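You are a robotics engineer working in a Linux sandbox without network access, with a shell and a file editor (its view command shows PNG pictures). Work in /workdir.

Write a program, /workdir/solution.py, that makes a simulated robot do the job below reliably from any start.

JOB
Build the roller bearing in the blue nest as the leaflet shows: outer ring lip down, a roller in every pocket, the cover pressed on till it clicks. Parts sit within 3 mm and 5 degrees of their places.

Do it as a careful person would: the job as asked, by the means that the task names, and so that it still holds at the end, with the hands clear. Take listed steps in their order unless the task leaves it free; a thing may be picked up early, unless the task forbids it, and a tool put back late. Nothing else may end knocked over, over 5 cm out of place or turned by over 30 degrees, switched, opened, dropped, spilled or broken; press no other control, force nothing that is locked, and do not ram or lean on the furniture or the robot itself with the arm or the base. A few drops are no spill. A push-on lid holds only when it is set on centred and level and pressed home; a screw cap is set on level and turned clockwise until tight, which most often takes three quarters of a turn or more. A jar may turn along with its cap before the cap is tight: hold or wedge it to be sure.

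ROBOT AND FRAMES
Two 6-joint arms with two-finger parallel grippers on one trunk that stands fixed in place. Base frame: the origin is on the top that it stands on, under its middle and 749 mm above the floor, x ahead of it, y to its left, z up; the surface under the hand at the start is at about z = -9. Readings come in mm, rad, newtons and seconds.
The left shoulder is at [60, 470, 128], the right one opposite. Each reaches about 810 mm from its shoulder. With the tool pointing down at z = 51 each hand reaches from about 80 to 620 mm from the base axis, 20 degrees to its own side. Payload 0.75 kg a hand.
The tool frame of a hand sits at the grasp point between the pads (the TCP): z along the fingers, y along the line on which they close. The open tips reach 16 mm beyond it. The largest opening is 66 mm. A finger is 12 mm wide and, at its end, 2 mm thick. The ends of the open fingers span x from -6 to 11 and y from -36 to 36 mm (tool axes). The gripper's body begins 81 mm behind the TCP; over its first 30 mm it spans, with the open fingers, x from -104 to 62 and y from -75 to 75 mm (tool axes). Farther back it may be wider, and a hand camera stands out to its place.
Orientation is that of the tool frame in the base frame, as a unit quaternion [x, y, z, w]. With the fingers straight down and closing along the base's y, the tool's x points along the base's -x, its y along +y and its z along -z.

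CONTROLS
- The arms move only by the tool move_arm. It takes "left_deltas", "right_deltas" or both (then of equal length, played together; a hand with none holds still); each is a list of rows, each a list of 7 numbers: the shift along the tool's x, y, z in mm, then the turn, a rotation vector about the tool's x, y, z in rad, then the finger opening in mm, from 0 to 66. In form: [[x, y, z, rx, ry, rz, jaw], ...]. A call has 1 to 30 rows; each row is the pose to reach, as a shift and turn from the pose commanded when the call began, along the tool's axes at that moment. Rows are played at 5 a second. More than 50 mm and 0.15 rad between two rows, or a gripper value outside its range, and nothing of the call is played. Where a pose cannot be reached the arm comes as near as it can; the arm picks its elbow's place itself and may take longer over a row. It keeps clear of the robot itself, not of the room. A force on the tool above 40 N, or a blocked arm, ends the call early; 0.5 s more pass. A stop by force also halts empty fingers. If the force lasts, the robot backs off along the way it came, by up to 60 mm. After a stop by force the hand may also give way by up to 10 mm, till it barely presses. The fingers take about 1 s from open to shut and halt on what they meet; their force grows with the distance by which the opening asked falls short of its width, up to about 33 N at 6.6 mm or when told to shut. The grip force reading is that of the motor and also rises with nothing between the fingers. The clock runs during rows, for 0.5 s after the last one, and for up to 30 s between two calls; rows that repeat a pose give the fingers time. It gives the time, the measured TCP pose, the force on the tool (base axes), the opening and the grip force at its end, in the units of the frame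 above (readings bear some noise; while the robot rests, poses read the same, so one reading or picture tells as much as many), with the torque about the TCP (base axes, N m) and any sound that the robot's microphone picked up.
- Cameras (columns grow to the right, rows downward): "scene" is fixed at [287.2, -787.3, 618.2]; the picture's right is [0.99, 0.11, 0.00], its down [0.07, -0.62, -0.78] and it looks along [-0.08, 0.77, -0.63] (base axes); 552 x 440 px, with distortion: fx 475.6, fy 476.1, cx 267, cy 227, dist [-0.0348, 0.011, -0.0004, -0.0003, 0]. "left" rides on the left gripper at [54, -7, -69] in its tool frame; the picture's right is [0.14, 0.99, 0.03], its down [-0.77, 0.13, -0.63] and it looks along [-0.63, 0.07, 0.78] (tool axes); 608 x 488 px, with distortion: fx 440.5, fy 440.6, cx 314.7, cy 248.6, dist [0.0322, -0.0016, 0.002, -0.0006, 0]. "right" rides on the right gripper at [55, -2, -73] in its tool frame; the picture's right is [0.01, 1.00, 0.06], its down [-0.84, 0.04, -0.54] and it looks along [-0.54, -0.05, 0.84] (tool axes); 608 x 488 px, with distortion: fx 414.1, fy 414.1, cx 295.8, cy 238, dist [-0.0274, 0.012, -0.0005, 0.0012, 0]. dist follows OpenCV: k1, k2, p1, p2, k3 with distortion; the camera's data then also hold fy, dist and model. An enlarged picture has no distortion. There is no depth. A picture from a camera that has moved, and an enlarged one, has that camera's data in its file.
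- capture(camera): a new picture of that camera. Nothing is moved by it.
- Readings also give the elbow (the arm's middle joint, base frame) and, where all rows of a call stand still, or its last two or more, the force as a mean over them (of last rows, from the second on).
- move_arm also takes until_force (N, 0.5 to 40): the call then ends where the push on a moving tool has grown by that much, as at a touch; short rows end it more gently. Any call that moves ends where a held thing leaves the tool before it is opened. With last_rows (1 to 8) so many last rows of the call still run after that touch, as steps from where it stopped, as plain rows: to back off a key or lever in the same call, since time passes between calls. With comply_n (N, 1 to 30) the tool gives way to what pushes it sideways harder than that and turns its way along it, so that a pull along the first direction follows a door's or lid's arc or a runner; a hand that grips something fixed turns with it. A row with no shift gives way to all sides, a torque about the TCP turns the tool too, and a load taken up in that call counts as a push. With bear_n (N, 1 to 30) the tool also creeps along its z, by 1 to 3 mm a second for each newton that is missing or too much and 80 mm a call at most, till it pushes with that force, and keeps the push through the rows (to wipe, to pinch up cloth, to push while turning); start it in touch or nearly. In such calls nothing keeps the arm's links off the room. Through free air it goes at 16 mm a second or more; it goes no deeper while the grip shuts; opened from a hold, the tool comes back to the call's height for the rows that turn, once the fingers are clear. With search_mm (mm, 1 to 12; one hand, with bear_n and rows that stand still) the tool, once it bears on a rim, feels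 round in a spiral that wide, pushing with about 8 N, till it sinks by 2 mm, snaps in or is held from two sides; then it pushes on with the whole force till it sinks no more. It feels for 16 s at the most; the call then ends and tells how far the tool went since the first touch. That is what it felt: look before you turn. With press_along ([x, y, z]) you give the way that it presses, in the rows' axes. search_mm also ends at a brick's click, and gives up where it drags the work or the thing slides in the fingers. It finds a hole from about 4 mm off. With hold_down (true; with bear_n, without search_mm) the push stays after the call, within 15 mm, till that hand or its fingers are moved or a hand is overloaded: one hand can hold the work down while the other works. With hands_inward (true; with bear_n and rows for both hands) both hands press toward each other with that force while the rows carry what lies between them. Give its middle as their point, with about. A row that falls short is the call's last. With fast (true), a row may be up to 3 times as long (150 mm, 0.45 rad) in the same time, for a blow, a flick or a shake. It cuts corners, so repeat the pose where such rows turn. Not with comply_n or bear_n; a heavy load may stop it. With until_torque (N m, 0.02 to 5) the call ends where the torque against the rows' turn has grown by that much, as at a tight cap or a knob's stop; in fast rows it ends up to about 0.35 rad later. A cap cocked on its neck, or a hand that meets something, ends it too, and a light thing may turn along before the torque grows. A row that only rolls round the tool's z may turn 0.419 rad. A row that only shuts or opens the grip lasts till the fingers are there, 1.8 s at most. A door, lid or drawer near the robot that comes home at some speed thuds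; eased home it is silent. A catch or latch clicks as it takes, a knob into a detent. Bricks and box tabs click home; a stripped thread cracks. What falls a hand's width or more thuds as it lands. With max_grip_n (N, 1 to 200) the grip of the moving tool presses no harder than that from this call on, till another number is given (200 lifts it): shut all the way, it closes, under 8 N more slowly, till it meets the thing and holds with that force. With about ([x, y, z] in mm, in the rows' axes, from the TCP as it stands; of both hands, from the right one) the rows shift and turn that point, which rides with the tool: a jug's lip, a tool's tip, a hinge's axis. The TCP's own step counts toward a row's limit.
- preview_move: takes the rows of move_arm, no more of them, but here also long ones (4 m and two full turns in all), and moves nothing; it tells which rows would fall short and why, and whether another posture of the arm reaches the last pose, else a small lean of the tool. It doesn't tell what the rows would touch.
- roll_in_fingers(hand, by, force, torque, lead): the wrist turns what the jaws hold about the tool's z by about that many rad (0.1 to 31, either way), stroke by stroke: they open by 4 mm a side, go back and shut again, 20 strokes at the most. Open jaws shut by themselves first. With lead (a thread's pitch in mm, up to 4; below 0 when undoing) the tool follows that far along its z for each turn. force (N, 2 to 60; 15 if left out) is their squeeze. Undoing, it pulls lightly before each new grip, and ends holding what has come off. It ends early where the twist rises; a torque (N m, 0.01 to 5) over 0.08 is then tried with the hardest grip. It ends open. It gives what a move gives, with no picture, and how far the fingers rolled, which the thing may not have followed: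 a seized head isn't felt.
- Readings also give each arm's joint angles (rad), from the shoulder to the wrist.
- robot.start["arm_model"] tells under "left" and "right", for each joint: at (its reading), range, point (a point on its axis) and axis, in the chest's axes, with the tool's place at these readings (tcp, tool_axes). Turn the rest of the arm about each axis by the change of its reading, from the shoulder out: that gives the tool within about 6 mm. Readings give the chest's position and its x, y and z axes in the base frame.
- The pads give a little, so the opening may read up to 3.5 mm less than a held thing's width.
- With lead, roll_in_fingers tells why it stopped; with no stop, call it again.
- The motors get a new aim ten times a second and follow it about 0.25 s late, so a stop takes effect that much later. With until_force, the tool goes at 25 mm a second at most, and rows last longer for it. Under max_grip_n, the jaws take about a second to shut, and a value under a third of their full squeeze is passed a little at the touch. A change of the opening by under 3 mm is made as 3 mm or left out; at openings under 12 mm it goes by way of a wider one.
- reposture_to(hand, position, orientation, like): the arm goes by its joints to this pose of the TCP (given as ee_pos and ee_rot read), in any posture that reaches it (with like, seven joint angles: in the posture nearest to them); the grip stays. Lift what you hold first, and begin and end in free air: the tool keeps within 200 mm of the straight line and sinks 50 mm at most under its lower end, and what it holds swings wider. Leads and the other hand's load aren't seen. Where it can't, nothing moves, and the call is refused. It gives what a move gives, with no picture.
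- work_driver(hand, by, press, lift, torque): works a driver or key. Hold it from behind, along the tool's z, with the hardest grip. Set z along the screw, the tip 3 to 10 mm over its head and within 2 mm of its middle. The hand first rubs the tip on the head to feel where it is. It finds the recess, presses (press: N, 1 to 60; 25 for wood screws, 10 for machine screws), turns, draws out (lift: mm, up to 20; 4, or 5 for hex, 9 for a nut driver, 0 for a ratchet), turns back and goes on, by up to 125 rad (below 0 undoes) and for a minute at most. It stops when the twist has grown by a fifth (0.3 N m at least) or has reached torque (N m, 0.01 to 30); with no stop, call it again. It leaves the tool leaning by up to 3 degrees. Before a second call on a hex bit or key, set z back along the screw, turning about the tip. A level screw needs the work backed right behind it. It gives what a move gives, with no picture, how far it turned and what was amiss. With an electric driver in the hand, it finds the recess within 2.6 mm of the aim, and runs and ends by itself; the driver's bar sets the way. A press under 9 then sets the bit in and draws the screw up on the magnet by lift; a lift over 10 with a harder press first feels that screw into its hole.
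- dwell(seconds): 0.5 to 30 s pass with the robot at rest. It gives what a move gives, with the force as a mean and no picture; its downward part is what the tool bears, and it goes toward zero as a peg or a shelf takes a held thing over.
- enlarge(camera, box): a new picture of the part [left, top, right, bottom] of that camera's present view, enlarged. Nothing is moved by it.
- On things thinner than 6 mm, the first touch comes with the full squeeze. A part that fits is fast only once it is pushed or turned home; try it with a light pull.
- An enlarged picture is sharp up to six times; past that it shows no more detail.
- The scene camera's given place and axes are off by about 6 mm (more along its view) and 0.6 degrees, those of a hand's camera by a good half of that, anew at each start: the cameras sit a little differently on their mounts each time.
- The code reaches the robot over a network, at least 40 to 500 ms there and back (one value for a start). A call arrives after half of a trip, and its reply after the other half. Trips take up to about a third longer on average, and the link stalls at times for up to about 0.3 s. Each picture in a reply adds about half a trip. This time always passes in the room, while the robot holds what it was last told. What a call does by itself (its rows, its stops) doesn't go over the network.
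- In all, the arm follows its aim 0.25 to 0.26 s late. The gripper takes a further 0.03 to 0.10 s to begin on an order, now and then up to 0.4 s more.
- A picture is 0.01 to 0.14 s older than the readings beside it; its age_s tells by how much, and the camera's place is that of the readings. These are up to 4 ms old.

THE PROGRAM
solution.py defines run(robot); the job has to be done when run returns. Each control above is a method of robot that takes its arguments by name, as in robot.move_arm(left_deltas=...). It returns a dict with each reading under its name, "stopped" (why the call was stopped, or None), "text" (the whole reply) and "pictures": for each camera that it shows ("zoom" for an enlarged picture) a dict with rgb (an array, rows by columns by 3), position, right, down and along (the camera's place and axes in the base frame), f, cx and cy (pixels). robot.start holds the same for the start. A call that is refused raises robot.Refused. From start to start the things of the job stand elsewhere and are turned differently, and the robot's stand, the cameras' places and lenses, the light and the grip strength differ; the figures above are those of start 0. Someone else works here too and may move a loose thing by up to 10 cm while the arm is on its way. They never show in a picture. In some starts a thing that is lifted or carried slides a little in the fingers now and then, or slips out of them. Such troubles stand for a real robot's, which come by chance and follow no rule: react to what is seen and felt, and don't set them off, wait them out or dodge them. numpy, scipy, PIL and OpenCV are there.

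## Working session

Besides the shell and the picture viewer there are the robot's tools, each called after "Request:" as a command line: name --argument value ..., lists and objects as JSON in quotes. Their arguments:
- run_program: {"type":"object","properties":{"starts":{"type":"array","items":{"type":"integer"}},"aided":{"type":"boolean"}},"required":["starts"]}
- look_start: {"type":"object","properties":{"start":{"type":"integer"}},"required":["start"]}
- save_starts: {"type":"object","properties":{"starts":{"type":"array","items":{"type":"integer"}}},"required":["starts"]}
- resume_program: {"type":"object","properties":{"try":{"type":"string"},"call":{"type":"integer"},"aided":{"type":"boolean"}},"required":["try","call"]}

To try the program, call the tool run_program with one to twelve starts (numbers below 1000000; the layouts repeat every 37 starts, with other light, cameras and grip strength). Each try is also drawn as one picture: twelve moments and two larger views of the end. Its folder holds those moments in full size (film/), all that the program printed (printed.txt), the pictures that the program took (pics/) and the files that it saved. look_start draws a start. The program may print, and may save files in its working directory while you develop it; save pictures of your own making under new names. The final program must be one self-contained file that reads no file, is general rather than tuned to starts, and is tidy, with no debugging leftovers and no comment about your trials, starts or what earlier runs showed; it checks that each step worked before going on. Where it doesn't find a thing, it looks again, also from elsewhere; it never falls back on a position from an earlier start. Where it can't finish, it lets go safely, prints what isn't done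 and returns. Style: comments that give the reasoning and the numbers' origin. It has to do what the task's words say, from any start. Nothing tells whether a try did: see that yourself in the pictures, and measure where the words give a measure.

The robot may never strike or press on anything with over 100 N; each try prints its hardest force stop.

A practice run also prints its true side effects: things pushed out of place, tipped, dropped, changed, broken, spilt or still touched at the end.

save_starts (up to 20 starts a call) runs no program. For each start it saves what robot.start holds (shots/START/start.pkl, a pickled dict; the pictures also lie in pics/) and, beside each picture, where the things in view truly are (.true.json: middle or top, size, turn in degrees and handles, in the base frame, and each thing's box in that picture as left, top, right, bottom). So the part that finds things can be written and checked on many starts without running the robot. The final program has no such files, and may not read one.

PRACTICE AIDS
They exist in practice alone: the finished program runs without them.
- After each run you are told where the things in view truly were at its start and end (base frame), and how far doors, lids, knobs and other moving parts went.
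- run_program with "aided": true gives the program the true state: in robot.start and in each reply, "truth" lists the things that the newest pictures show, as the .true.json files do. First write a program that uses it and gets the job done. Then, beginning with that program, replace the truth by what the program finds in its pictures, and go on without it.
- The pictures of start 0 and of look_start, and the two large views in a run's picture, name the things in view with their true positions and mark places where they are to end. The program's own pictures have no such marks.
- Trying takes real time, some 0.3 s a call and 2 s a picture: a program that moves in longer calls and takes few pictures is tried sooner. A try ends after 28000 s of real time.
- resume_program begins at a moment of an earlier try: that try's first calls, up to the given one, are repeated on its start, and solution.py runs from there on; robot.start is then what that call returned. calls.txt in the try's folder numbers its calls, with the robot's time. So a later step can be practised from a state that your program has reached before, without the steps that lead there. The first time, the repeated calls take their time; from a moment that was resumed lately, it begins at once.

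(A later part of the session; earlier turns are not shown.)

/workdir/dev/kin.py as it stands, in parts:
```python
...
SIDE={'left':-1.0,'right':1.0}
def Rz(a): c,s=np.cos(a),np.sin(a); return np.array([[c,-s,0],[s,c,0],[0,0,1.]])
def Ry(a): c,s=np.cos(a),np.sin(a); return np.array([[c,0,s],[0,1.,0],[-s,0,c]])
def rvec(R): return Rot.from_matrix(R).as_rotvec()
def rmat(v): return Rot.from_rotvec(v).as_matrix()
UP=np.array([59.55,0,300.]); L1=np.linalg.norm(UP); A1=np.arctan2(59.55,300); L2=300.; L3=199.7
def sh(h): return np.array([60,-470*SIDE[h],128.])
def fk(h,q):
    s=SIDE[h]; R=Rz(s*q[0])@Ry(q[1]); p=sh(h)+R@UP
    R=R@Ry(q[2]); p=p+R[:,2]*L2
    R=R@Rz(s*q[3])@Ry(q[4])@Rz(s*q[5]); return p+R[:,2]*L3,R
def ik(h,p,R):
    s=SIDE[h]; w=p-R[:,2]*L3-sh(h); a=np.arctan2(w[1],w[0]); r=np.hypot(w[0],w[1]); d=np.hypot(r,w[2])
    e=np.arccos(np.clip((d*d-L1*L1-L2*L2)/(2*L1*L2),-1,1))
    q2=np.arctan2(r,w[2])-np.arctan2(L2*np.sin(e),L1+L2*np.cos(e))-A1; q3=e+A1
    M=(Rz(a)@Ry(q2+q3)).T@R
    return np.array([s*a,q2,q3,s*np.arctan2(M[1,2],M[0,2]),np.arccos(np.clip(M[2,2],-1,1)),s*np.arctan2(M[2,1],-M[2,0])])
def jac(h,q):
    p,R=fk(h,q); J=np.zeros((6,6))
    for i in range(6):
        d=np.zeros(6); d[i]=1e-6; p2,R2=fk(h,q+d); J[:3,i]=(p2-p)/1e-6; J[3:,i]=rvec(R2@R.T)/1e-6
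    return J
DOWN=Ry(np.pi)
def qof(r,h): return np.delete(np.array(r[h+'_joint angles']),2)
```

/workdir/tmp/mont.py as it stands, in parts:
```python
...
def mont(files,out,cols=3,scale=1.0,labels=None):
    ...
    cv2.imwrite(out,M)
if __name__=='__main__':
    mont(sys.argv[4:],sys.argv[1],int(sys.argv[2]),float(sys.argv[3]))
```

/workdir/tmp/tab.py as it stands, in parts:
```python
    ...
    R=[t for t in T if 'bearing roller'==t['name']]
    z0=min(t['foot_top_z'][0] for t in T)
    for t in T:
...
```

View /workdir/tmp/m1.png

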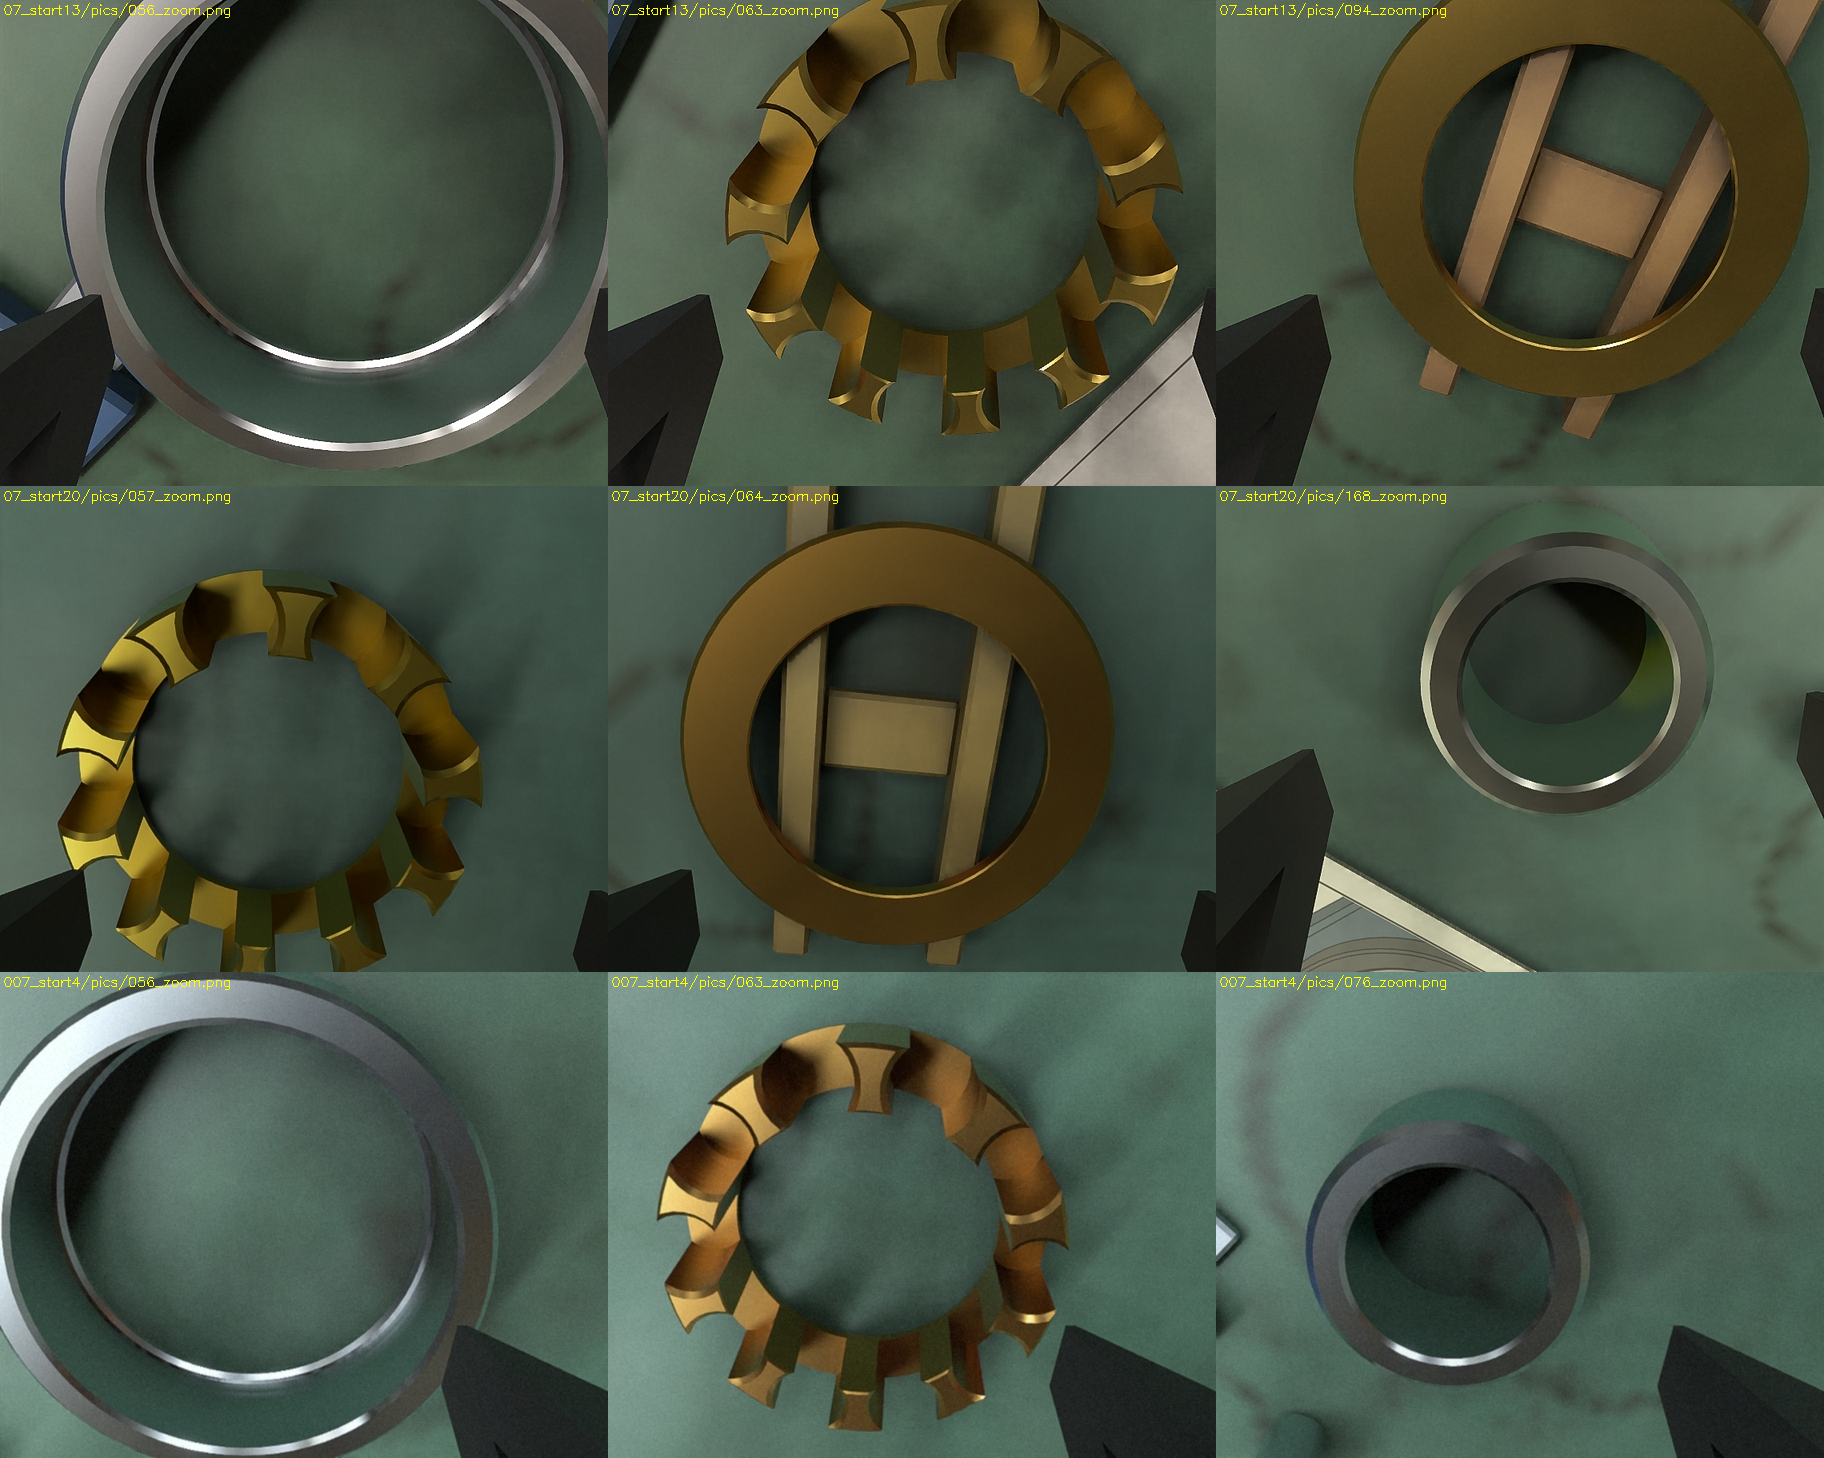

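```bash
cd /workdir; cat > dev/cam.py <<'E'
import numpy as np, cv2, pickle
from kin import *
class Cam:
    def __init__(s,pic):
        s.K=np.array([[pic['f'],0,pic['cx']],[0,pic.get('fy',pic['f']),pic['cy']],[0,0,1.]])
        s.rgb=pic['rgb']
        if 'dist' in pic: s.rgb=cv2.undistort(pic['rgb'],s.K,np.array(pic['dist']))
        R=np.array([pic['right'],pic['down'],pic['along']]).T; U,_,V=np.linalg.svd(R); s.R=U@V; s.p=np.array(pic['position'],float)
        s.R0,s.p0=s.R.copy(),s.p.copy()
    def proj(s,X):
        c=(X-s.p)@s.R; return c[...,:2]/np.maximum(c[...,2:],1e-3)*[s.K[0,0],s.K[1,1]]+s.K[:2,2]
    def ray(s,uv):
        n=(uv-s.K[:2,2])/[s.K[0,0],s.K[1,1]]; return np.concatenate([n,np.ones(n.shape[:-1]+(1,))],-1)
    def hit(s,uv,z):
        d=s.ray(uv)@s.R.T; return s.p+d*((z-s.p[2])/d[...,2:])
    def ortho(s,img,x0,y0,n,m,res,z):
        H=s.K@s.R.T@np.array([[res,0,x0-s.p[0]],[0,res,y0-s.p[1]],[0,0,z-s.p[2]]])
        return cv2.warpPerspective(img,H,(n,m),flags=cv2.WARP_INVERSE_MAP|cv2.INTER_LINEAR)
E
cat > tmp/o1.py <<'E'
import sys; sys.path[:0]=['dev','tmp']
from cam import *; from mont import mont
ims=[]
for run in ('007_start20','007_start4'):
  D=pickle.load(open(f'runs/{run}/data.pkl','rb'))
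  P=[p for p in D['pics'] if p['h']=='right' and p['tag']=='survey']
  for p in [P[i] for i in (1,2,5,6)]:
    c=Cam(p['pic']); o=c.ortho(c.rgb,0,-500,450,500,1.4,-5).astype(np.float32)
    L=np.log(o.mean(2)+10); b=cv2.GaussianBlur(L,(0,0),1.3)-cv2.GaussianBlur(L,(0,0),6)
    ims.append(cv2.cvtColor(np.clip(128+b*1500,0,255).astype(np.uint8),cv2.COLOR_GRAY2BGR))
mont(ims,'tmp/m1.png',4)
E
python3 tmp/o1.py
```

```text
(no output)
```

View /workdir/tmp/m1.png

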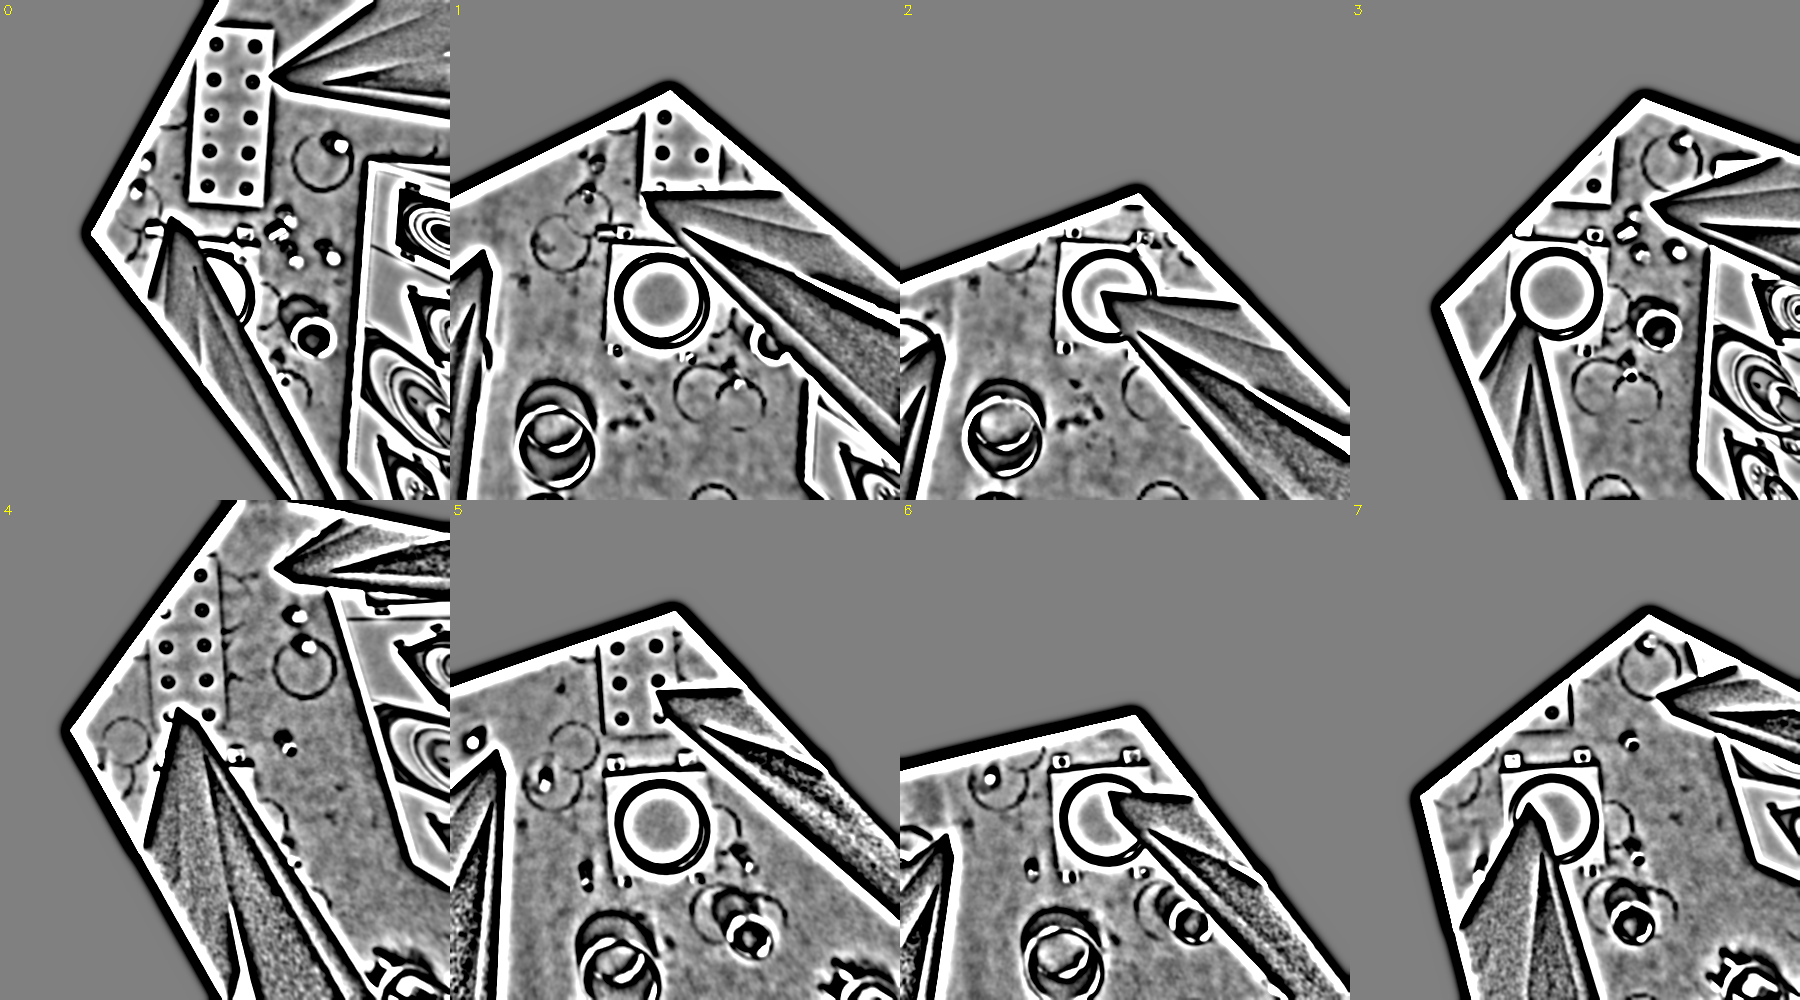

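```bash
cd /workdir; cat > dev/ba0.py <<'E'
import sys,time
from cam import *
RES=1.5; X0,Y0=-200.,-750.; NX,NY=640,1000
def blur(a,s): return cv2.GaussianBlur(a,(0,0),s)
def logrgb(rgb,s=1.0): return np.log(blur(rgb.astype(np.float32),s)+6)
def bench_colour(cams):
    S=np.concatenate([logrgb(c.rgb,2)[10:140:6,::6].reshape(-1,3) for c in cams])
    ch=np.c_[S[:,1]-S[:,0],S[:,1]-S[:,2],S[:,1]]
    return np.median(ch[ch[:,0]>0],0)
def bench_mask(c,col):
    L=logrgb(c.rgb,1.5); a=L[...,1]-L[...,0]; b=L[...,1]-L[...,2]
    ok=(a>col[0]-0.42)&(a<col[0]+0.25)&(abs(b-col[1])<0.16)&(L[...,1]>col[2]-0.6)&(L[...,1]<col[2]+0.5)
    ok&=blur(a,8)>col[0]-0.22
    g=np.hypot(cv2.Sobel(L[...,1],cv2.CV_32F,1,0),cv2.Sobel(L[...,1],cv2.CV_32F,0,1))/8
    ok&=g<0.05
    return cv2.erode(ok.astype(np.uint8),np.ones((7,7),np.uint8),borderValue=0)
def patch(c,z):
    L=c.ortho(c.L,X0,Y0,NX,NY,RES,z); m=c.ortho(c.mask.astype(np.float32),X0,Y0,NX,NY,RES,z)>0.99
    xx,yy=np.meshgrid(X0+RES*np.arange(NX),Y0+RES*np.arange(NY))
    m&=np.hypot(xx-c.p[0],yy-c.p[1])<1.5*(c.p[2]-z)
    m&=((xx-c.p[0])*c.R[0,2]+(yy-c.p[1])*c.R[1,2]+(z-c.p[2])*c.R[2,2])>0
    m=m.astype(np.float32)
    b=blur(L*m,1.0)/(blur(m,1.0)+1e-6)-blur(L*m,5)/(blur(m,5)+1e-6)
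    return (np.tanh(b/0.04)*m).astype(np.float32),m
def match(cams,z,S,maxpairs=8):
    P=[patch(c,z) for c in cams]; W=16; out=[]
    cov=[cv2.blur(m,(2*W,2*W))[::W,::W]>0.7 for _,m in P]
    O=np.array([[ (a&b).sum() for a in cov] for b in cov]); np.fill_diagonal(O,0)
    pairs={tuple(sorted((i,j))) for i in range(len(cams)) for j in np.argsort(-O[i])[:maxpairs] if O[i,j]>3}
    pairs|={(i,j) for i in range(len(cams)) for j in range(i+1,len(cams)) if O[i,j]>15 and cams[i].tag==cams[j].tag=='survey'}
    for i,j in pairs:
        A=[];B=[]
        for y,x in np.argwhere(cov[i]&cov[j])*W:
            if min(x,y)<W+S or x>NX-W-S or y>NY-W-S: continue
            r=cv2.matchTemplate(P[j][0][y-W-S:y+W+S,x-W-S:x+W+S],P[i][0][y-W:y+W,x-W:x+W],cv2.TM_CCORR_NORMED)
            _,v,_,(u,w)=cv2.minMaxLoc(r)
            if v<0.6 or min(u,w)==0 or max(u,w)==2*S: continue
            du=0.5*(r[w,u-1]-r[w,u+1])/(r[w,u-1]+r[w,u+1]-2*v); dw=0.5*(r[w-1,u]-r[w+1,u])/(r[w-1,u]+r[w+1,u]-2*v)
            A.append((x,y)); B.append((x+u-S+du,y+w-S+dw))
        if len(A)<4: continue
        A=np.array(A,float);B=np.array(B)
        M,inl=cv2.estimateAffine2D(A,B,ransacReprojThreshold=3 if S>8 else 2)
        if M is None or inl.sum()<4: continue
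        k=inl[:,0]>0; w=lambda A:np.c_[A[k]*RES+[X0,Y0],np.full(k.sum(),z)]
        out.append((i,j,cams[i].proj(w(A)),cams[j].proj(w(B))))
    return out
def skew(v):
    S=np.zeros(v.shape[:-1]+(3,3)); S[...,0,1]=-v[...,2];S[...,0,2]=v[...,1];S[...,1,0]=v[...,2];S[...,1,2]=-v[...,0];S[...,2,0]=-v[...,1];S[...,2,1]=v[...,0]; return S
def normal_eq(cams,M,z,sig):
    N=len(cams); H=np.zeros((6*N,6*N)); g=np.zeros(6*N); E=[]
    for i,j,a,b in M:
        ci,cj=cams[i],cams[j]; X=ci.hit(a,z); r=cj.proj(X)-b
        c=(X-cj.p)@cj.R; Jp=np.zeros((len(a),2,3)); Jp[:,0,0]=Jp[:,1,1]=1/c[:,2]; Jp[:,:,2]=-c[:,:2]/c[:,2:]**2; Jp=Jp*cj.K[0,0]@cj.R.T
        d=X-ci.p; Pr=np.eye(3)-d[:,:,None]/d[:,2,None,None]*np.array([0,0,1.])
        J=np.concatenate([Jp@Pr,-Jp@Pr@skew(d),-Jp,Jp@skew(X-cj.p)],2)
        e=np.linalg.norm(r,axis=1); E.append(e); w=1/(1+(e/sig)**2)/0.7**2
        idx=np.r_[6*i:6*i+6,6*j:6*j+6]; H[np.ix_(idx,idx)]+=np.einsum('n,nai,naj->ij',w,J,J); g[idx]+=np.einsum('n,nai,na->i',w,J,r)
    return H,g,np.concatenate(E)
def solve(cams,M,z):
    N=len(cams)
    for sig in (20,10,5,2,1,1,1):
        H,g,E=normal_eq(cams,M,z,sig)
        w=np.tile(np.r_[[1/12**2]*3,[1/0.06**2]*3],N); x=np.concatenate([np.r_[c.p-c.p0,rvec(c.R@c.R0.T)] for c in cams])
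        d=-np.linalg.solve(H+np.diag(w),g+w*x).reshape(N,6)
        for c,e in zip(cams,d): c.p=c.p+e[:3]; c.R=rmat(e[3:])@c.R
    print('pairs',len(M),'n',len(E),'median',np.median(E).round(2))
    return H
if __name__=='__main__':
  for run in sys.argv[1:]:
    D=pickle.load(open(f'/workdir/runs/{run}/data.pkl','rb'))
    z=np.median([t['foot_top_z'][0] for t in D['truth']])
    cams=[]
    for p in D['pics']:
        if p['tag']=='jaw' or 'zoom' in p['tag']: continue
        c=Cam(p['pic']); c.h=p['h']; c.tag=p['tag']; c.q=qof(p['read'],c.h); c.read=p['read']; cams.append(c)
    for h in SIDE:
        col=bench_colour([c for c in cams if c.h==h])
        for c in cams:
            if c.h==h: c.mask=bench_mask(c,col); c.L=logrgb(c.rgb,0.8)[...,1]
    for S in (24,24,6,4):
        t=time.time(); M=match(cams,z,S); H=solve(cams,M,z); print(time.time()-t)
    pickle.dump((cams,M,z,H),open(f'/workdir/tmp/{run}_ba.pkl','wb'))
E
cd dev; python3 ba0.py 007_start20 007_start4 007_start13
```

```text
pairs 363 n 8778 median 1.0
2.9006528854370117
pairs 390 n 10728 median 0.7
2.7503747940063477
pairs 389 n 10382 median 0.65
4.964825868606567
pairs 389 n 10355 median 0.65
4.705575466156006
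pairs 390 n 7821 median 1.19
2.898442029953003
pairs 407 n 8990 median 0.8
2.7829136848449707
pairs 404 n 8712 median 0.73
4.952610492706299
pairs 405 n 8719 median 0.73
4.678009033203125
pairs 354 n 6019 median 0.98
2.6732921600341797
pairs 353 n 6205 median 0.79
2.465559720993042
pairs 357 n 5954 median 0.74
3.873025417327881
pairs 354 n 5957 median 0.74
3.65267276763916
```

```bash
cd /workdir/dev; cat > ../tmp/an1.py <<'E'
import sys; sys.path[:0]=['/workdir/dev','/workdir/tmp']
from ba0 import *; from mont import mont
np.set_printoptions(suppress=True,linewidth=200)
cams,M,z,H=pickle.load(open(f'/workdir/tmp/{sys.argv[1]}_ba.pkl','rb'))
for i,c in enumerate(cams):
    if c.h!='right': continue
    n=sum(len(m[2]) for m in M if i in m[:2])
    Ra=Rz(SIDE[c.h]*c.q[0]); dR=c.R@c.R0.T; tcp=np.array(c.read[c.h+'_ee_pos'])
    print(c.tag[:6],n,c.q.round(1)[[0,1,2,4,5]],'dtcp',(Ra.T@(c.p+dR@(tcp-c.p0)-tcp)).round(1),'drot',np.degrees(Ra.T@rvec(dR)).round(1))
S=np.zeros((NY,NX));W=S.copy()
for c in cams:
    b,m=patch(c,z); S+=b;W+=m
cv2.imwrite('/workdir/tmp/m1.png',np.clip(128+200*S/(W+1e-3),0,255).astype(np.uint8).T)
E
python3 ../tmp/an1.py 007_start20 | tr -s ' '
```

```text
survey 274 [-0. -0.5 2. 1.7 -0. ] dtcp [-4.9 5. 0.9] drot [ 0.8 1.2 -1. ]
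survey 226 [ 0.6 -0.5 2. 1.7 -0. ] dtcp [-2. 4.6 0.1] drot [ 0.9 1.1 -0.8]
survey 665 [ 1.2 -0.5 2. 1.7 0. ] dtcp [ 0.5 3.8 -0.7] drot [ 1. 0.9 -0.8]
survey 238 [ 1.7 -0.5 2. 1.7 0. ] dtcp [ 1.7 -0.1 -1.6] drot [ 1.2 0.7 -0.7]
survey 238 [ 1.7 -0.1 1.6 1.6 0. ] dtcp [ 0.4 -1.1 -0.9] drot [ 1.1 0.5 -0.7]
survey 954 [ 1.3 -0.1 1.7 1.6 -0. ] dtcp [0.5 1.4 0.3] drot [ 1. 0.9 -0.8]
survey 473 [ 0.9 -0.1 1.6 1.6 -0. ] dtcp [-0.7 1.7 0.5] drot [ 1.1 1.1 -0.7]
survey 225 [ 0.4 -0.1 1.6 1.6 -0. ] dtcp [-1.7 3.2 -0.3] drot [ 0.8 1.1 -1. ]
survey 274 [ 0. -0.1 1.6 1.6 0. ] dtcp [-4.4 2.8 0.2] drot [ 0.8 1.1 -1. ]
survey 189 [ 0.3 0.3 1.1 1.7 -0. ] dtcp [-3.3 2.2 -0.9] drot [ 0.4 1. -0.9]
survey 203 [ 0.6 0.3 1.1 1.7 -0. ] dtcp [-3.6 -0.8 -0.4] drot [ 1.1 0.6 -0.7]
survey 671 [ 1. 0.3 1.1 1.7 -0. ] dtcp [-0.2 -0.2 0.4] drot [ 1.1 0.9 -0.6]
survey 491 [ 1.3 0.3 1.1 1.7 -0. ] dtcp [1.2 0.2 1.6] drot [ 0.9 1.1 -0.8]
extra 335 [ 1.1 0.3 1.3 1.6 -1. ] dtcp [-1.3 2.9 1. ] drot [ 0.9 0.8 -0.9]
extra 147 [1.1 0.3 1.3 1.6 1. ] dtcp [-1.8 -2. -0.2] drot [ 1.1 0.6 -0.8]
extra 130 [1.1 0.3 1.3 1.6 2.1] dtcp [-3.7 -1.7 1.3] drot [ 1.1 0.9 -0.9]
extra 324 [1.1 0.1 1.8 0.9 0. ] dtcp [ 0.1 -0.5 -0.4] drot [ 1.1 0.9 -1.1]
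extra 703 [ 1.1 0.6 1.1 1.9 -0. ] dtcp [0.8 1.1 1.3] drot [ 0.9 1.1 -0.9]
extra 271 [ 1.1 0.3 1.4 1.4 -2.1] dtcp [-3.9 3.1 1.4] drot [ 0.9 0.8 -1. ]
extra 252 [ 1.1 0.3 1.6 1.3 -0. ] dtcp [-0.3 0.4 1. ] drot [ 1. 0.9 -1.1]
bearin 91 [ 1. -0.3 2.2 1.2 0. ] dtcp [-1.9 2.6 -3. ] drot [ 1.6 0. -1. ]
bearin 61 [ 1. -0.3 2.4 1. 0. ] dtcp [ 0.2 0.6 -1.8] drot [ 2.7 1. -0.8]
bearin 180 [ 0.7 0.3 1.5 1.4 -0. ] dtcp [-0.6 -0.7 1.7] drot [ 1.4 1.5 -1. ]
bearin 128 [ 0.7 0.3 1.6 1.2 -0. ] dtcp [-0.1 -0.9 2. ] drot [ 1.7 1.9 -0.9]
bearin 160 [ 1.1 -0.2 2.2 1.2 -0. ] dtcp [-0.2 2.3 -1.6] drot [ 1.4 0.8 -1.2]
bearin 123 [ 1.1 -0.2 2.3 1. 0. ] dtcp [ 0.6 1. -1.7] drot [ 2. 1. -1.]
bearin 178 [ 1.1 -0.1 2. 1.2 0. ] dtcp [0.1 1.7 1.2] drot [ 1. 1.2 -1.1]
bearin 39 [1.1 0. 2.1 1.1 0. ] dtcp [-5.4 3.3 1.6] drot [ 0. -1.9 -1.6]
bearin 155 [ 0.9 0.2 1.7 1.3 -0. ] dtcp [-0.6 1.7 1.4] drot [ 0.9 1.2 -1.1]
bearin 63 [ 0.9 0.2 1.8 1.1 -0. ] dtcp [-1.2 0.6 0.6] drot [ 1.3 1.1 -1.2]
bearin 166 [0.8 0.4 1.4 1.4 0. ] dtcp [ 0.5 -1.4 1.9] drot [ 1.6 1.8 -1. ]
bearin 122 [0.8 0.4 1.5 1.2 0. ] dtcp [ 0.3 -2. 2. ] drot [ 2.1 2.1 -0.9]
bearin 150 [ 0.7 0.3 1.6 1.3 -0. ] dtcp [-1.2 -2.2 -1.2] drot [ 1.9 1. -0.7]
bearin 123 [ 0.7 0.3 1.7 1.2 -0. ] dtcp [-0.5 -2.5 0.8] drot [ 2.4 1.8 -0.8]
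inner 115 [ 0.9 0.7 0.8 1.6 -0. ] dtcp [ 1.5 -3.9 1.1] drot [ 2. 1.5 -0.2]
inner 79 [ 0.9 0.7 1. 1.5 -0. ] dtcp [ 0.5 -4. -0.6] drot [ 2.7 1.2 -0.6]
```

View /workdir/tmp/m1.png

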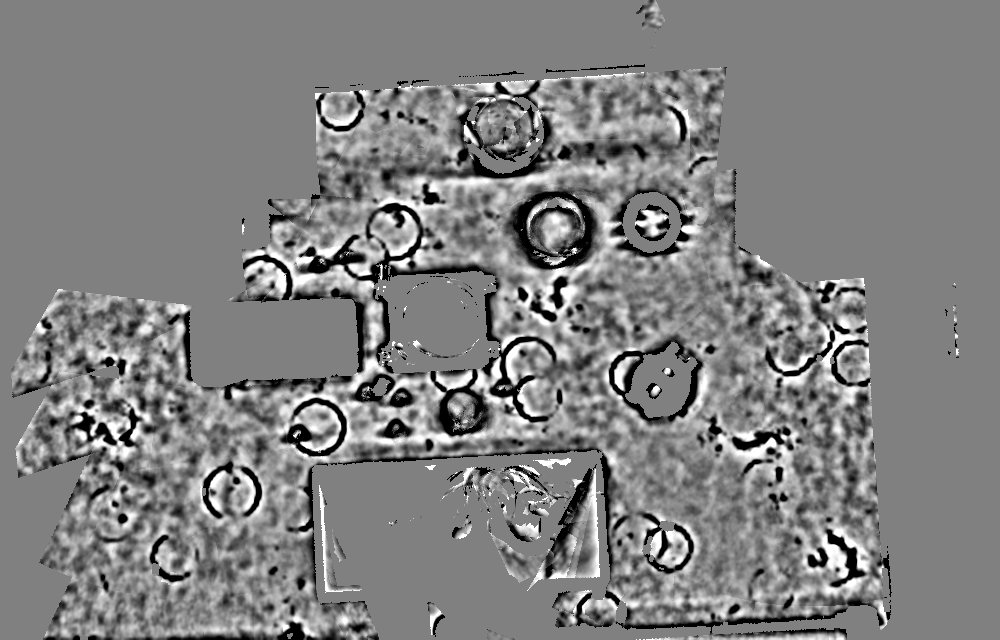

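```bash
cd /workdir/dev; cat > ../tmp/an2.py <<'E'
import sys; sys.path[:0]=['/workdir/dev','/workdir/tmp']
from ba0 import *
np.set_printoptions(suppress=True,linewidth=200)
def basis(c):
    h,q=c.h,c.q; J=jac(h,q); p,R=fk(h,q); J[:3]+=np.cross(J[3:].T,c.p0-p).T
    Ra=Rz(SIDE[h]*q[0]); el=Ra@Ry(q[1])@UP; fa=Ra@Ry(q[1]+q[2])@[0,0,L2]; ha=R[:,2]*L3
    g=np.array([0,0,-1.]); ax=J[3:].T
    t2=np.cross(el*1.0+fa*0.6+ha*0.25,g)@ax[1]/300; t3=np.cross(fa*0.6+ha*0.25,g)@ax[2]/180; t5=np.cross(ha,g)@ax[4]/200; t4=np.cross(ha,g)@ax[3]/200
    def about(P,A): return np.r_[np.cross(A.T,c.p0-P).T,A]
    Z=np.zeros((3,3))
    B={'o123':J[:,:3],'o456':J[:,3:],'f2':J[:,1:2]*t2,'f3':J[:,2:3]*t3,'f45':J[:,4:5]*t5+J[:,3:4]*t4,
       'camp':np.r_[R,Z],'camr':np.r_[Z,R],'basep':np.r_[np.eye(3),Z],'baser':about(sh(h),np.eye(3)[:,:2]),
       'len':np.r_[np.c_[el/300,fa/300],Z[:,:2]],'gain':J*(q-[1,0,1.5,0,1.5,0]),'tcpr':about(p,R)}
    for k in range(6): B['bl%d'%(k+1)]=J[:,k:k+1]*c.dirs[k]
    return B
sig=dict(o123=.01,o456=.02,f2=.01,f3=.01,f45=.01,camp=2,camr=.004,basep=2,baser=.003,len=1,gain=.003,tcpr=.01,vp=.5,vr=.002,**{'bl%d'%(k+1):.002 for k in range(6)})
data=[]
for run in sys.argv[1:]:
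    cams,M,z,H=pickle.load(open(f'/workdir/tmp/{run}_ba.pkl','rb'))
    D=pickle.load(open(f'/workdir/runs/{run}/data.pkl','rb'))
    dirs={};last={h:None for h in SIDE};dd={h:np.zeros(6) for h in SIDE}
    for h,p,R,r in D['log']:
        q=qof(r,h)
        if last[h] is not None: dd[h]=np.clip(dd[h]+(q-last[h])/0.008,-1,1)
        last[h]=q; dirs[r['time_s']]=dd[h].copy()
    for c in cams: c.dirs=dirs[c.read['time_s']]
    H,g,E=normal_eq(cams,M,z,1.0); H=H/8
    y=np.concatenate([np.r_[c.p-c.p0,rvec(c.R@c.R0.T)] for c in cams])
    Bs=[basis(c) for c in cams]; G={}
    for k in Bs[0]:
        G[k]=np.concatenate([np.c_[b[k]*(c.h=='left'),b[k]*(c.h=='right')] for b,c in zip(Bs,cams)])
    I=np.eye(len(y)); k=np.arange(len(y))%6<3; G['vp']=I[:,k]; G['vr']=I[:,~k]
    data.append((run,H,y,G))
for it in range(60):
    acc={k:[0,0] for k in sig}; out=[]
    for run,H,y,G in data:
        A=np.concatenate([G[k]*sig[k] for k in sig],1); C=np.linalg.inv(A.T@H@A+np.eye(A.shape[1])); m=C@A.T@H@y; i=0; o={}
        for k in sig:
            n=G[k].shape[1]; acc[k][0]+=(m[i:i+n]**2).sum(); acc[k][1]+=n-np.trace(C[i:i+n,i:i+n]); o[k]=m[i:i+n]*sig[k]; i+=n
        out.append(o)
    for k in sig: sig[k]*=(max(acc[k][0],1e-12)/max(acc[k][1],1e-12))**.25
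print({k:float('%.2g'%v) for k,v in sig.items()})
for o in out:
    print()
    for k in sig:
        if k in('vp','vr') or sig[k]<(0.2 if k in('camp','basep','len') else 4e-4): continue
        print(k,(o[k]*(1 if k in('camp','basep','len') else 1000)).round(1))
E
python3 ../tmp/an2.py 007_start20 007_start4 007_start13 | tr -s ' '
```

```text
{'o123': 0.0081, 'o456': 0.032, 'f2': 9.6e-06, 'f3': 1.2e-06, 'f45': 5e-09, 'camp': 1.9, 'camr': 0.00037, 'basep': 1.9, 'baser': 0.0036, 'len': 0.0097, 'gain': 4.8e-05, 'tcpr': 0.0026, 'vp': 0.15, 'vr': 6.3e-05, 'bl1': 8.7e-05, 'bl2': 2.8e-10, 'bl3': 7e-07, 'bl4': 3.4e-05, 'bl5': 0.0001, 'bl6': 4.8e-10}

o123 [17.5 1.3 2.2 -5.8 -4.1 4.8]
o456 [-54.9 2.1 66.1 16.3 15.6 -1. ]
camp [ 1. -0.8 -0.6 -2.6 -0. -0.1]
basep [-1.4 -0.7 1.1 1.4 0.7 0.1]
baser [ 4.6 -1.1 1.3 2.5]
tcpr [ 1.3 -0.3 -0.4 0.5 0.7 -0. ]

o123 [-17. -2.2 -1.1 -11.4 -6.4 -0.4]
o456 [ 64.6 11.1 29.9 23. 24.9 -30.7]
camp [ 3.1 -1.7 0.7 -0.9 -1.8 0. ]
basep [ 0.5 2.6 0.8 -0.5 -2.6 0.4]
baser [-5.5 3.8 2. 7.8]
tcpr [-3.5 -2.3 -0.2 2.6 0.8 -0.2]

o123 [-10.7 -0.5 2. -8.6 0.4 8.4]
o456 [ 28.7 11. -2.9 27.3 -10.5 -42.6]
camp [ 2.8 2.2 -0.8 2.1 -3.4 -3.4]
basep [ 0.4 1.2 1.9 -0.4 -1.2 2.2]
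baser [-0.6 0.4 0.9 -1.9]
tcpr [ 2.6 2.4 0. -0.6 -6. -0.3]
```

```bash
cd /workdir/dev; cat > ../tmp/fr.py <<'E'
import sys; sys.path[:0]=['/workdir/dev','/workdir/tmp']
from kin import *
np.set_printoptions(suppress=True,linewidth=200)
for run in ('007_start20','007_start4','007_start13'):
    D=pickle.load(open(f'/workdir/runs/{run}/data.pkl','rb'))
    for h in SIDE:
        L=[(ik(h,p,R),ik(h,np.array(r[h+'_ee_pos']),Rot.from_quat(r[h+'_ee_rot']).as_matrix()),qof(r,h)) for hh,p,R,r in D['log'] if hh==h]
        qc,q,qr=map(np.array,zip(*L)); e=(q-qc)[1:]*1000; d=np.diff(q,axis=0); q=q[1:]
        print(run,h,'ik-read',((np.array([l[1]-l[2] for l in L]))*1000).mean(0).round(1),((np.array([l[1]-l[2] for l in L]))*1000).std(0).round(1))
        t2=np.sin(q[:,1]+A1)+0.6*np.sin(q[:,1]+q[:,2]); t3=np.sin(q[:,1]+q[:,2]); o=''
        for j in range(6):
            k=abs(d[:,j])>0.02; s=np.sign(d[k,j])
            if k.sum()<4: o+=f' | j{j+1} mean {e[:,j].mean():.1f} sd {e[:,j].std():.1f}'; continue
            A=np.c_[np.ones(k.sum()),-s]
            if j in(1,2): t=(t2 if j==1 else t3)[k]; A=np.c_[A,t,-s*t]
            x=np.linalg.lstsq(A,e[k,j],rcond=None)[0]; o+=f' | j{j+1} {x.round(1)} sd {np.std(A@x-e[k,j]):.1f}'
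        print(o)
E
python3 ../tmp/fr.py | tr -s ' '
```

```text
007_start20 left ik-read [-0. -0.3 0.5 0.4 -1. 0.2] [0.9 0.9 1.2 0.7 1.3 1.1]
 | j1 [-1.4 0.4] sd 3.9 | j2 [-14.7 19.8 22.3 -9.7] sd 11.5 | j3 [ 223.2 60.8 -246.4 -56.3] sd 12.8 | j4 mean 0.8 sd 2.2 | j5 [24. 0.9] sd 4.1 | j6 [-9.1 5.8] sd 2.9
007_start20 right ik-read [-0. -0.3 0.4 0.1 -0.8 0.7] [0.9 0.9 1.1 0.6 1.2 1.1]
 | j1 [0.3 3.8] sd 5.4 | j2 [-10.6 11.3 19.4 1.2] sd 5.4 | j3 [ 45.6 -16.1 -52.2 24.5] sd 6.3 | j4 mean -1.1 sd 2.3 | j5 [15.6 2.2] sd 5.3 | j6 [3.1 4.5] sd 2.8
007_start4 left ik-read [-0.3 0. 0. 0.4 -0.6 0.1] [0.9 0.9 1.1 0.8 1.1 1.2]
 | j1 [-3.7 1.3] sd 4.7 | j2 [-8.4 16.3 13.8 -5.3] sd 8.5 | j3 [ 102.4 28.3 -119.4 -23.3] sd 8.2 | j4 mean 0.9 sd 2.7 | j5 [25.7 2.2] sd 4.1 | j6 [-8.4 4.4] sd 2.4
007_start4 right ik-read [-0.1 -0.1 0.4 -0. -1. 0.7] [0.8 0.9 1.1 0.9 1.3 1.3]
 | j1 [1.7 3.4] sd 3.7 | j2 [-6.4 9.9 17.7 3.3] sd 5.0 | j3 [ 65.4 28.1 -69.8 -21.3] sd 6.3 | j4 mean -2.9 sd 1.4 | j5 [14. 4.] sd 3.8 | j6 [-2.1 5.8] sd 2.5
007_start13 left ik-read [-0.1 -0.4 0.2 0. -0.8 1. ] [0.7 1. 1.3 0.9 1.3 1.2]
 | j1 [-0.1 2.2] sd 3.4 | j2 [-3.4 11. 14. 0.9] sd 4.7 | j3 [ 69.2 37.1 -79. -30.4] sd 6.1 | j4 mean -1.2 sd 1.4 | j5 [17.3 3.2] sd 3.8 | j6 [-3.7 3.4] sd 2.9
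007_start13 right ik-read [ 0.3 -0.3 0.3 0.1 -1. 0.8] [0.8 1.1 1.6 0.7 1.6 0.9]
 | j1 [-2. 1.5] sd 5.0 | j2 [-17.1 15.3 21. -5.6] sd 7.9 | j3 [ 106.8 49.3 -121.3 -44.6] sd 8.0 | j4 mean -0.2 sd 2.4 | j5 [24.5 2.2] sd 6.0 | j6 [-3.4 5.3] sd 2.1
```

```bash
cd /workdir/dev; cat > ../tmp/fr.py <<'E'
import sys; sys.path[:0]=['/workdir/dev','/workdir/tmp']
from kin import *
from scipy.optimize import least_squares
np.set_printoptions(suppress=True,linewidth=200)
for run in ('007_start20','007_start4','007_start13'):
    D=pickle.load(open(f'/workdir/runs/{run}/data.pkl','rb'))
    for h in SIDE:
        L=[(p,R,ik(h,np.array(r[h+'_ee_pos']),Rot.from_quat(r[h+'_ee_rot']).as_matrix())) for hh,p,R,r in D['log'] if hh==h]
        p0=np.array(D['start'][h+'_ee_pos']); R0=Rot.from_quat(D['start'][h+'_ee_rot']).as_matrix()
        q=np.array([l[2] for l in L])
        # final direction from the path's last 10 %
        S=[]
        for a,b in zip(L[:-1],L[1:]):
            def pol(p): d=p-sh(h); return np.array([np.hypot(d[0],d[1]),np.arctan2(d[1],d[0]),p[2]])
            x=pol(a[0])*.3+pol(b[0])*.7; pp=np.array([sh(h)[0]+x[0]*np.cos(x[1]),sh(h)[1]+x[0]*np.sin(x[1]),x[2]])
            S.append(ik(h,b[0],b[1])-ik(h,pp,a[1]@rmat(rvec(a[1].T@b[1])*.7)))
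        S=np.array(S); ok=abs(S)>[.01,.025,.02,-1,.01,.01]; S=np.sign(S); S[:,3]=0; q=q[1:]
        t2=np.sin(q[:,1]+A1)+0.6*np.sin(q[:,1]+q[:,2])
        def f(x):
            dR=rmat(x[3:6]/1000)
            qc=np.array([ik(h,p0+x[:3]+dR@(p-p0),dR@R) for p,R,_ in L[1:]])
            b=np.tile(x[6:12],(len(q),1)); b[:,1]+=x[12]*(t2-1); c=np.zeros((len(q),6)); c[:,1]=x[13]*t2; c[:,2]=x[14]; c[:,4]=x[15]
            return (((q-qc)*1000+S*b-c)*ok)
        r=least_squares(lambda x:np.r_[f(x).ravel(),x/50],np.zeros(16),loss='soft_l1',f_scale=2)
        print(run[4:],h,'T0',r.x[:6].round(1),'read',(rvec(R0@DOWN.T)*1000).round(0),'band',r.x[6:13].round(1),'sag',r.x[13:].round(1),'sd',np.sqrt((f(r.x)**2).sum(0)/ok.sum(0)).round(1))
E
python3 ../tmp/fr.py | tr -s ' '
```

```text
start20 left T0 [-0.1 -0.1 9.3 -1.9 -1. -7.7] read [18. 8. -8.] band [-0.3 11.9 7.2 -0. 2.8 5.2 5.5] sag [11.1 14. -4.3] sd [4.6 6.4 7.4 1.5 3.2 2.2]
start20 right T0 [-0.3 -0.5 4.4 1.2 -3. 5.1] read [-6. 12. 4.] band [ 3.7 12.5 7.1 0. 3.9 5.8 8.1] sag [17.3 0.1 6.4] sd [5.1 4. 4.8 1.9 5. 5.6]
start4 left T0 [ 0.2 0.4 8.2 -3.6 -1.8 -5.5] read [16. 6. -6.] band [ 0.8 11.5 6.2 -0. 3. 4.2 4.3] sag [13.6 3.7 5.7] sd [2.9 1.9 3.7 1.7 3.1 3.1]
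start4 right T0 [-0. -0.3 5.9 -3.1 -1.6 1.9] read [-8. 14. 2.] band [ 3.6 13.6 8.6 -0. 3.9 5.9 11.4] sag [17.5 9.3 -3.1] sd [3.8 3.7 4.8 1.5 3.6 3.3]
start13 left T0 [ 0.8 -0.5 8. 0.4 -1.4 -4.7] read [14. 10. -4.] band [ 1.6 13.5 9.3 0. 4.2 2.8 11.8] sag [14.4 16.1 -8.2] sd [2.5 2.1 3.9 1.4 3.2 3.4]
start13 right T0 [-0.4 -0.4 11.5 1.9 -1.8 4.5] read [-16. 10. 4.] band [ 2. 14.1 9.3 -0. 4.4 5.9 10.4] sag [15.7 16.8 -9.5] sd [3.5 2.9 3.8 2.2 3.6 2.3]
```

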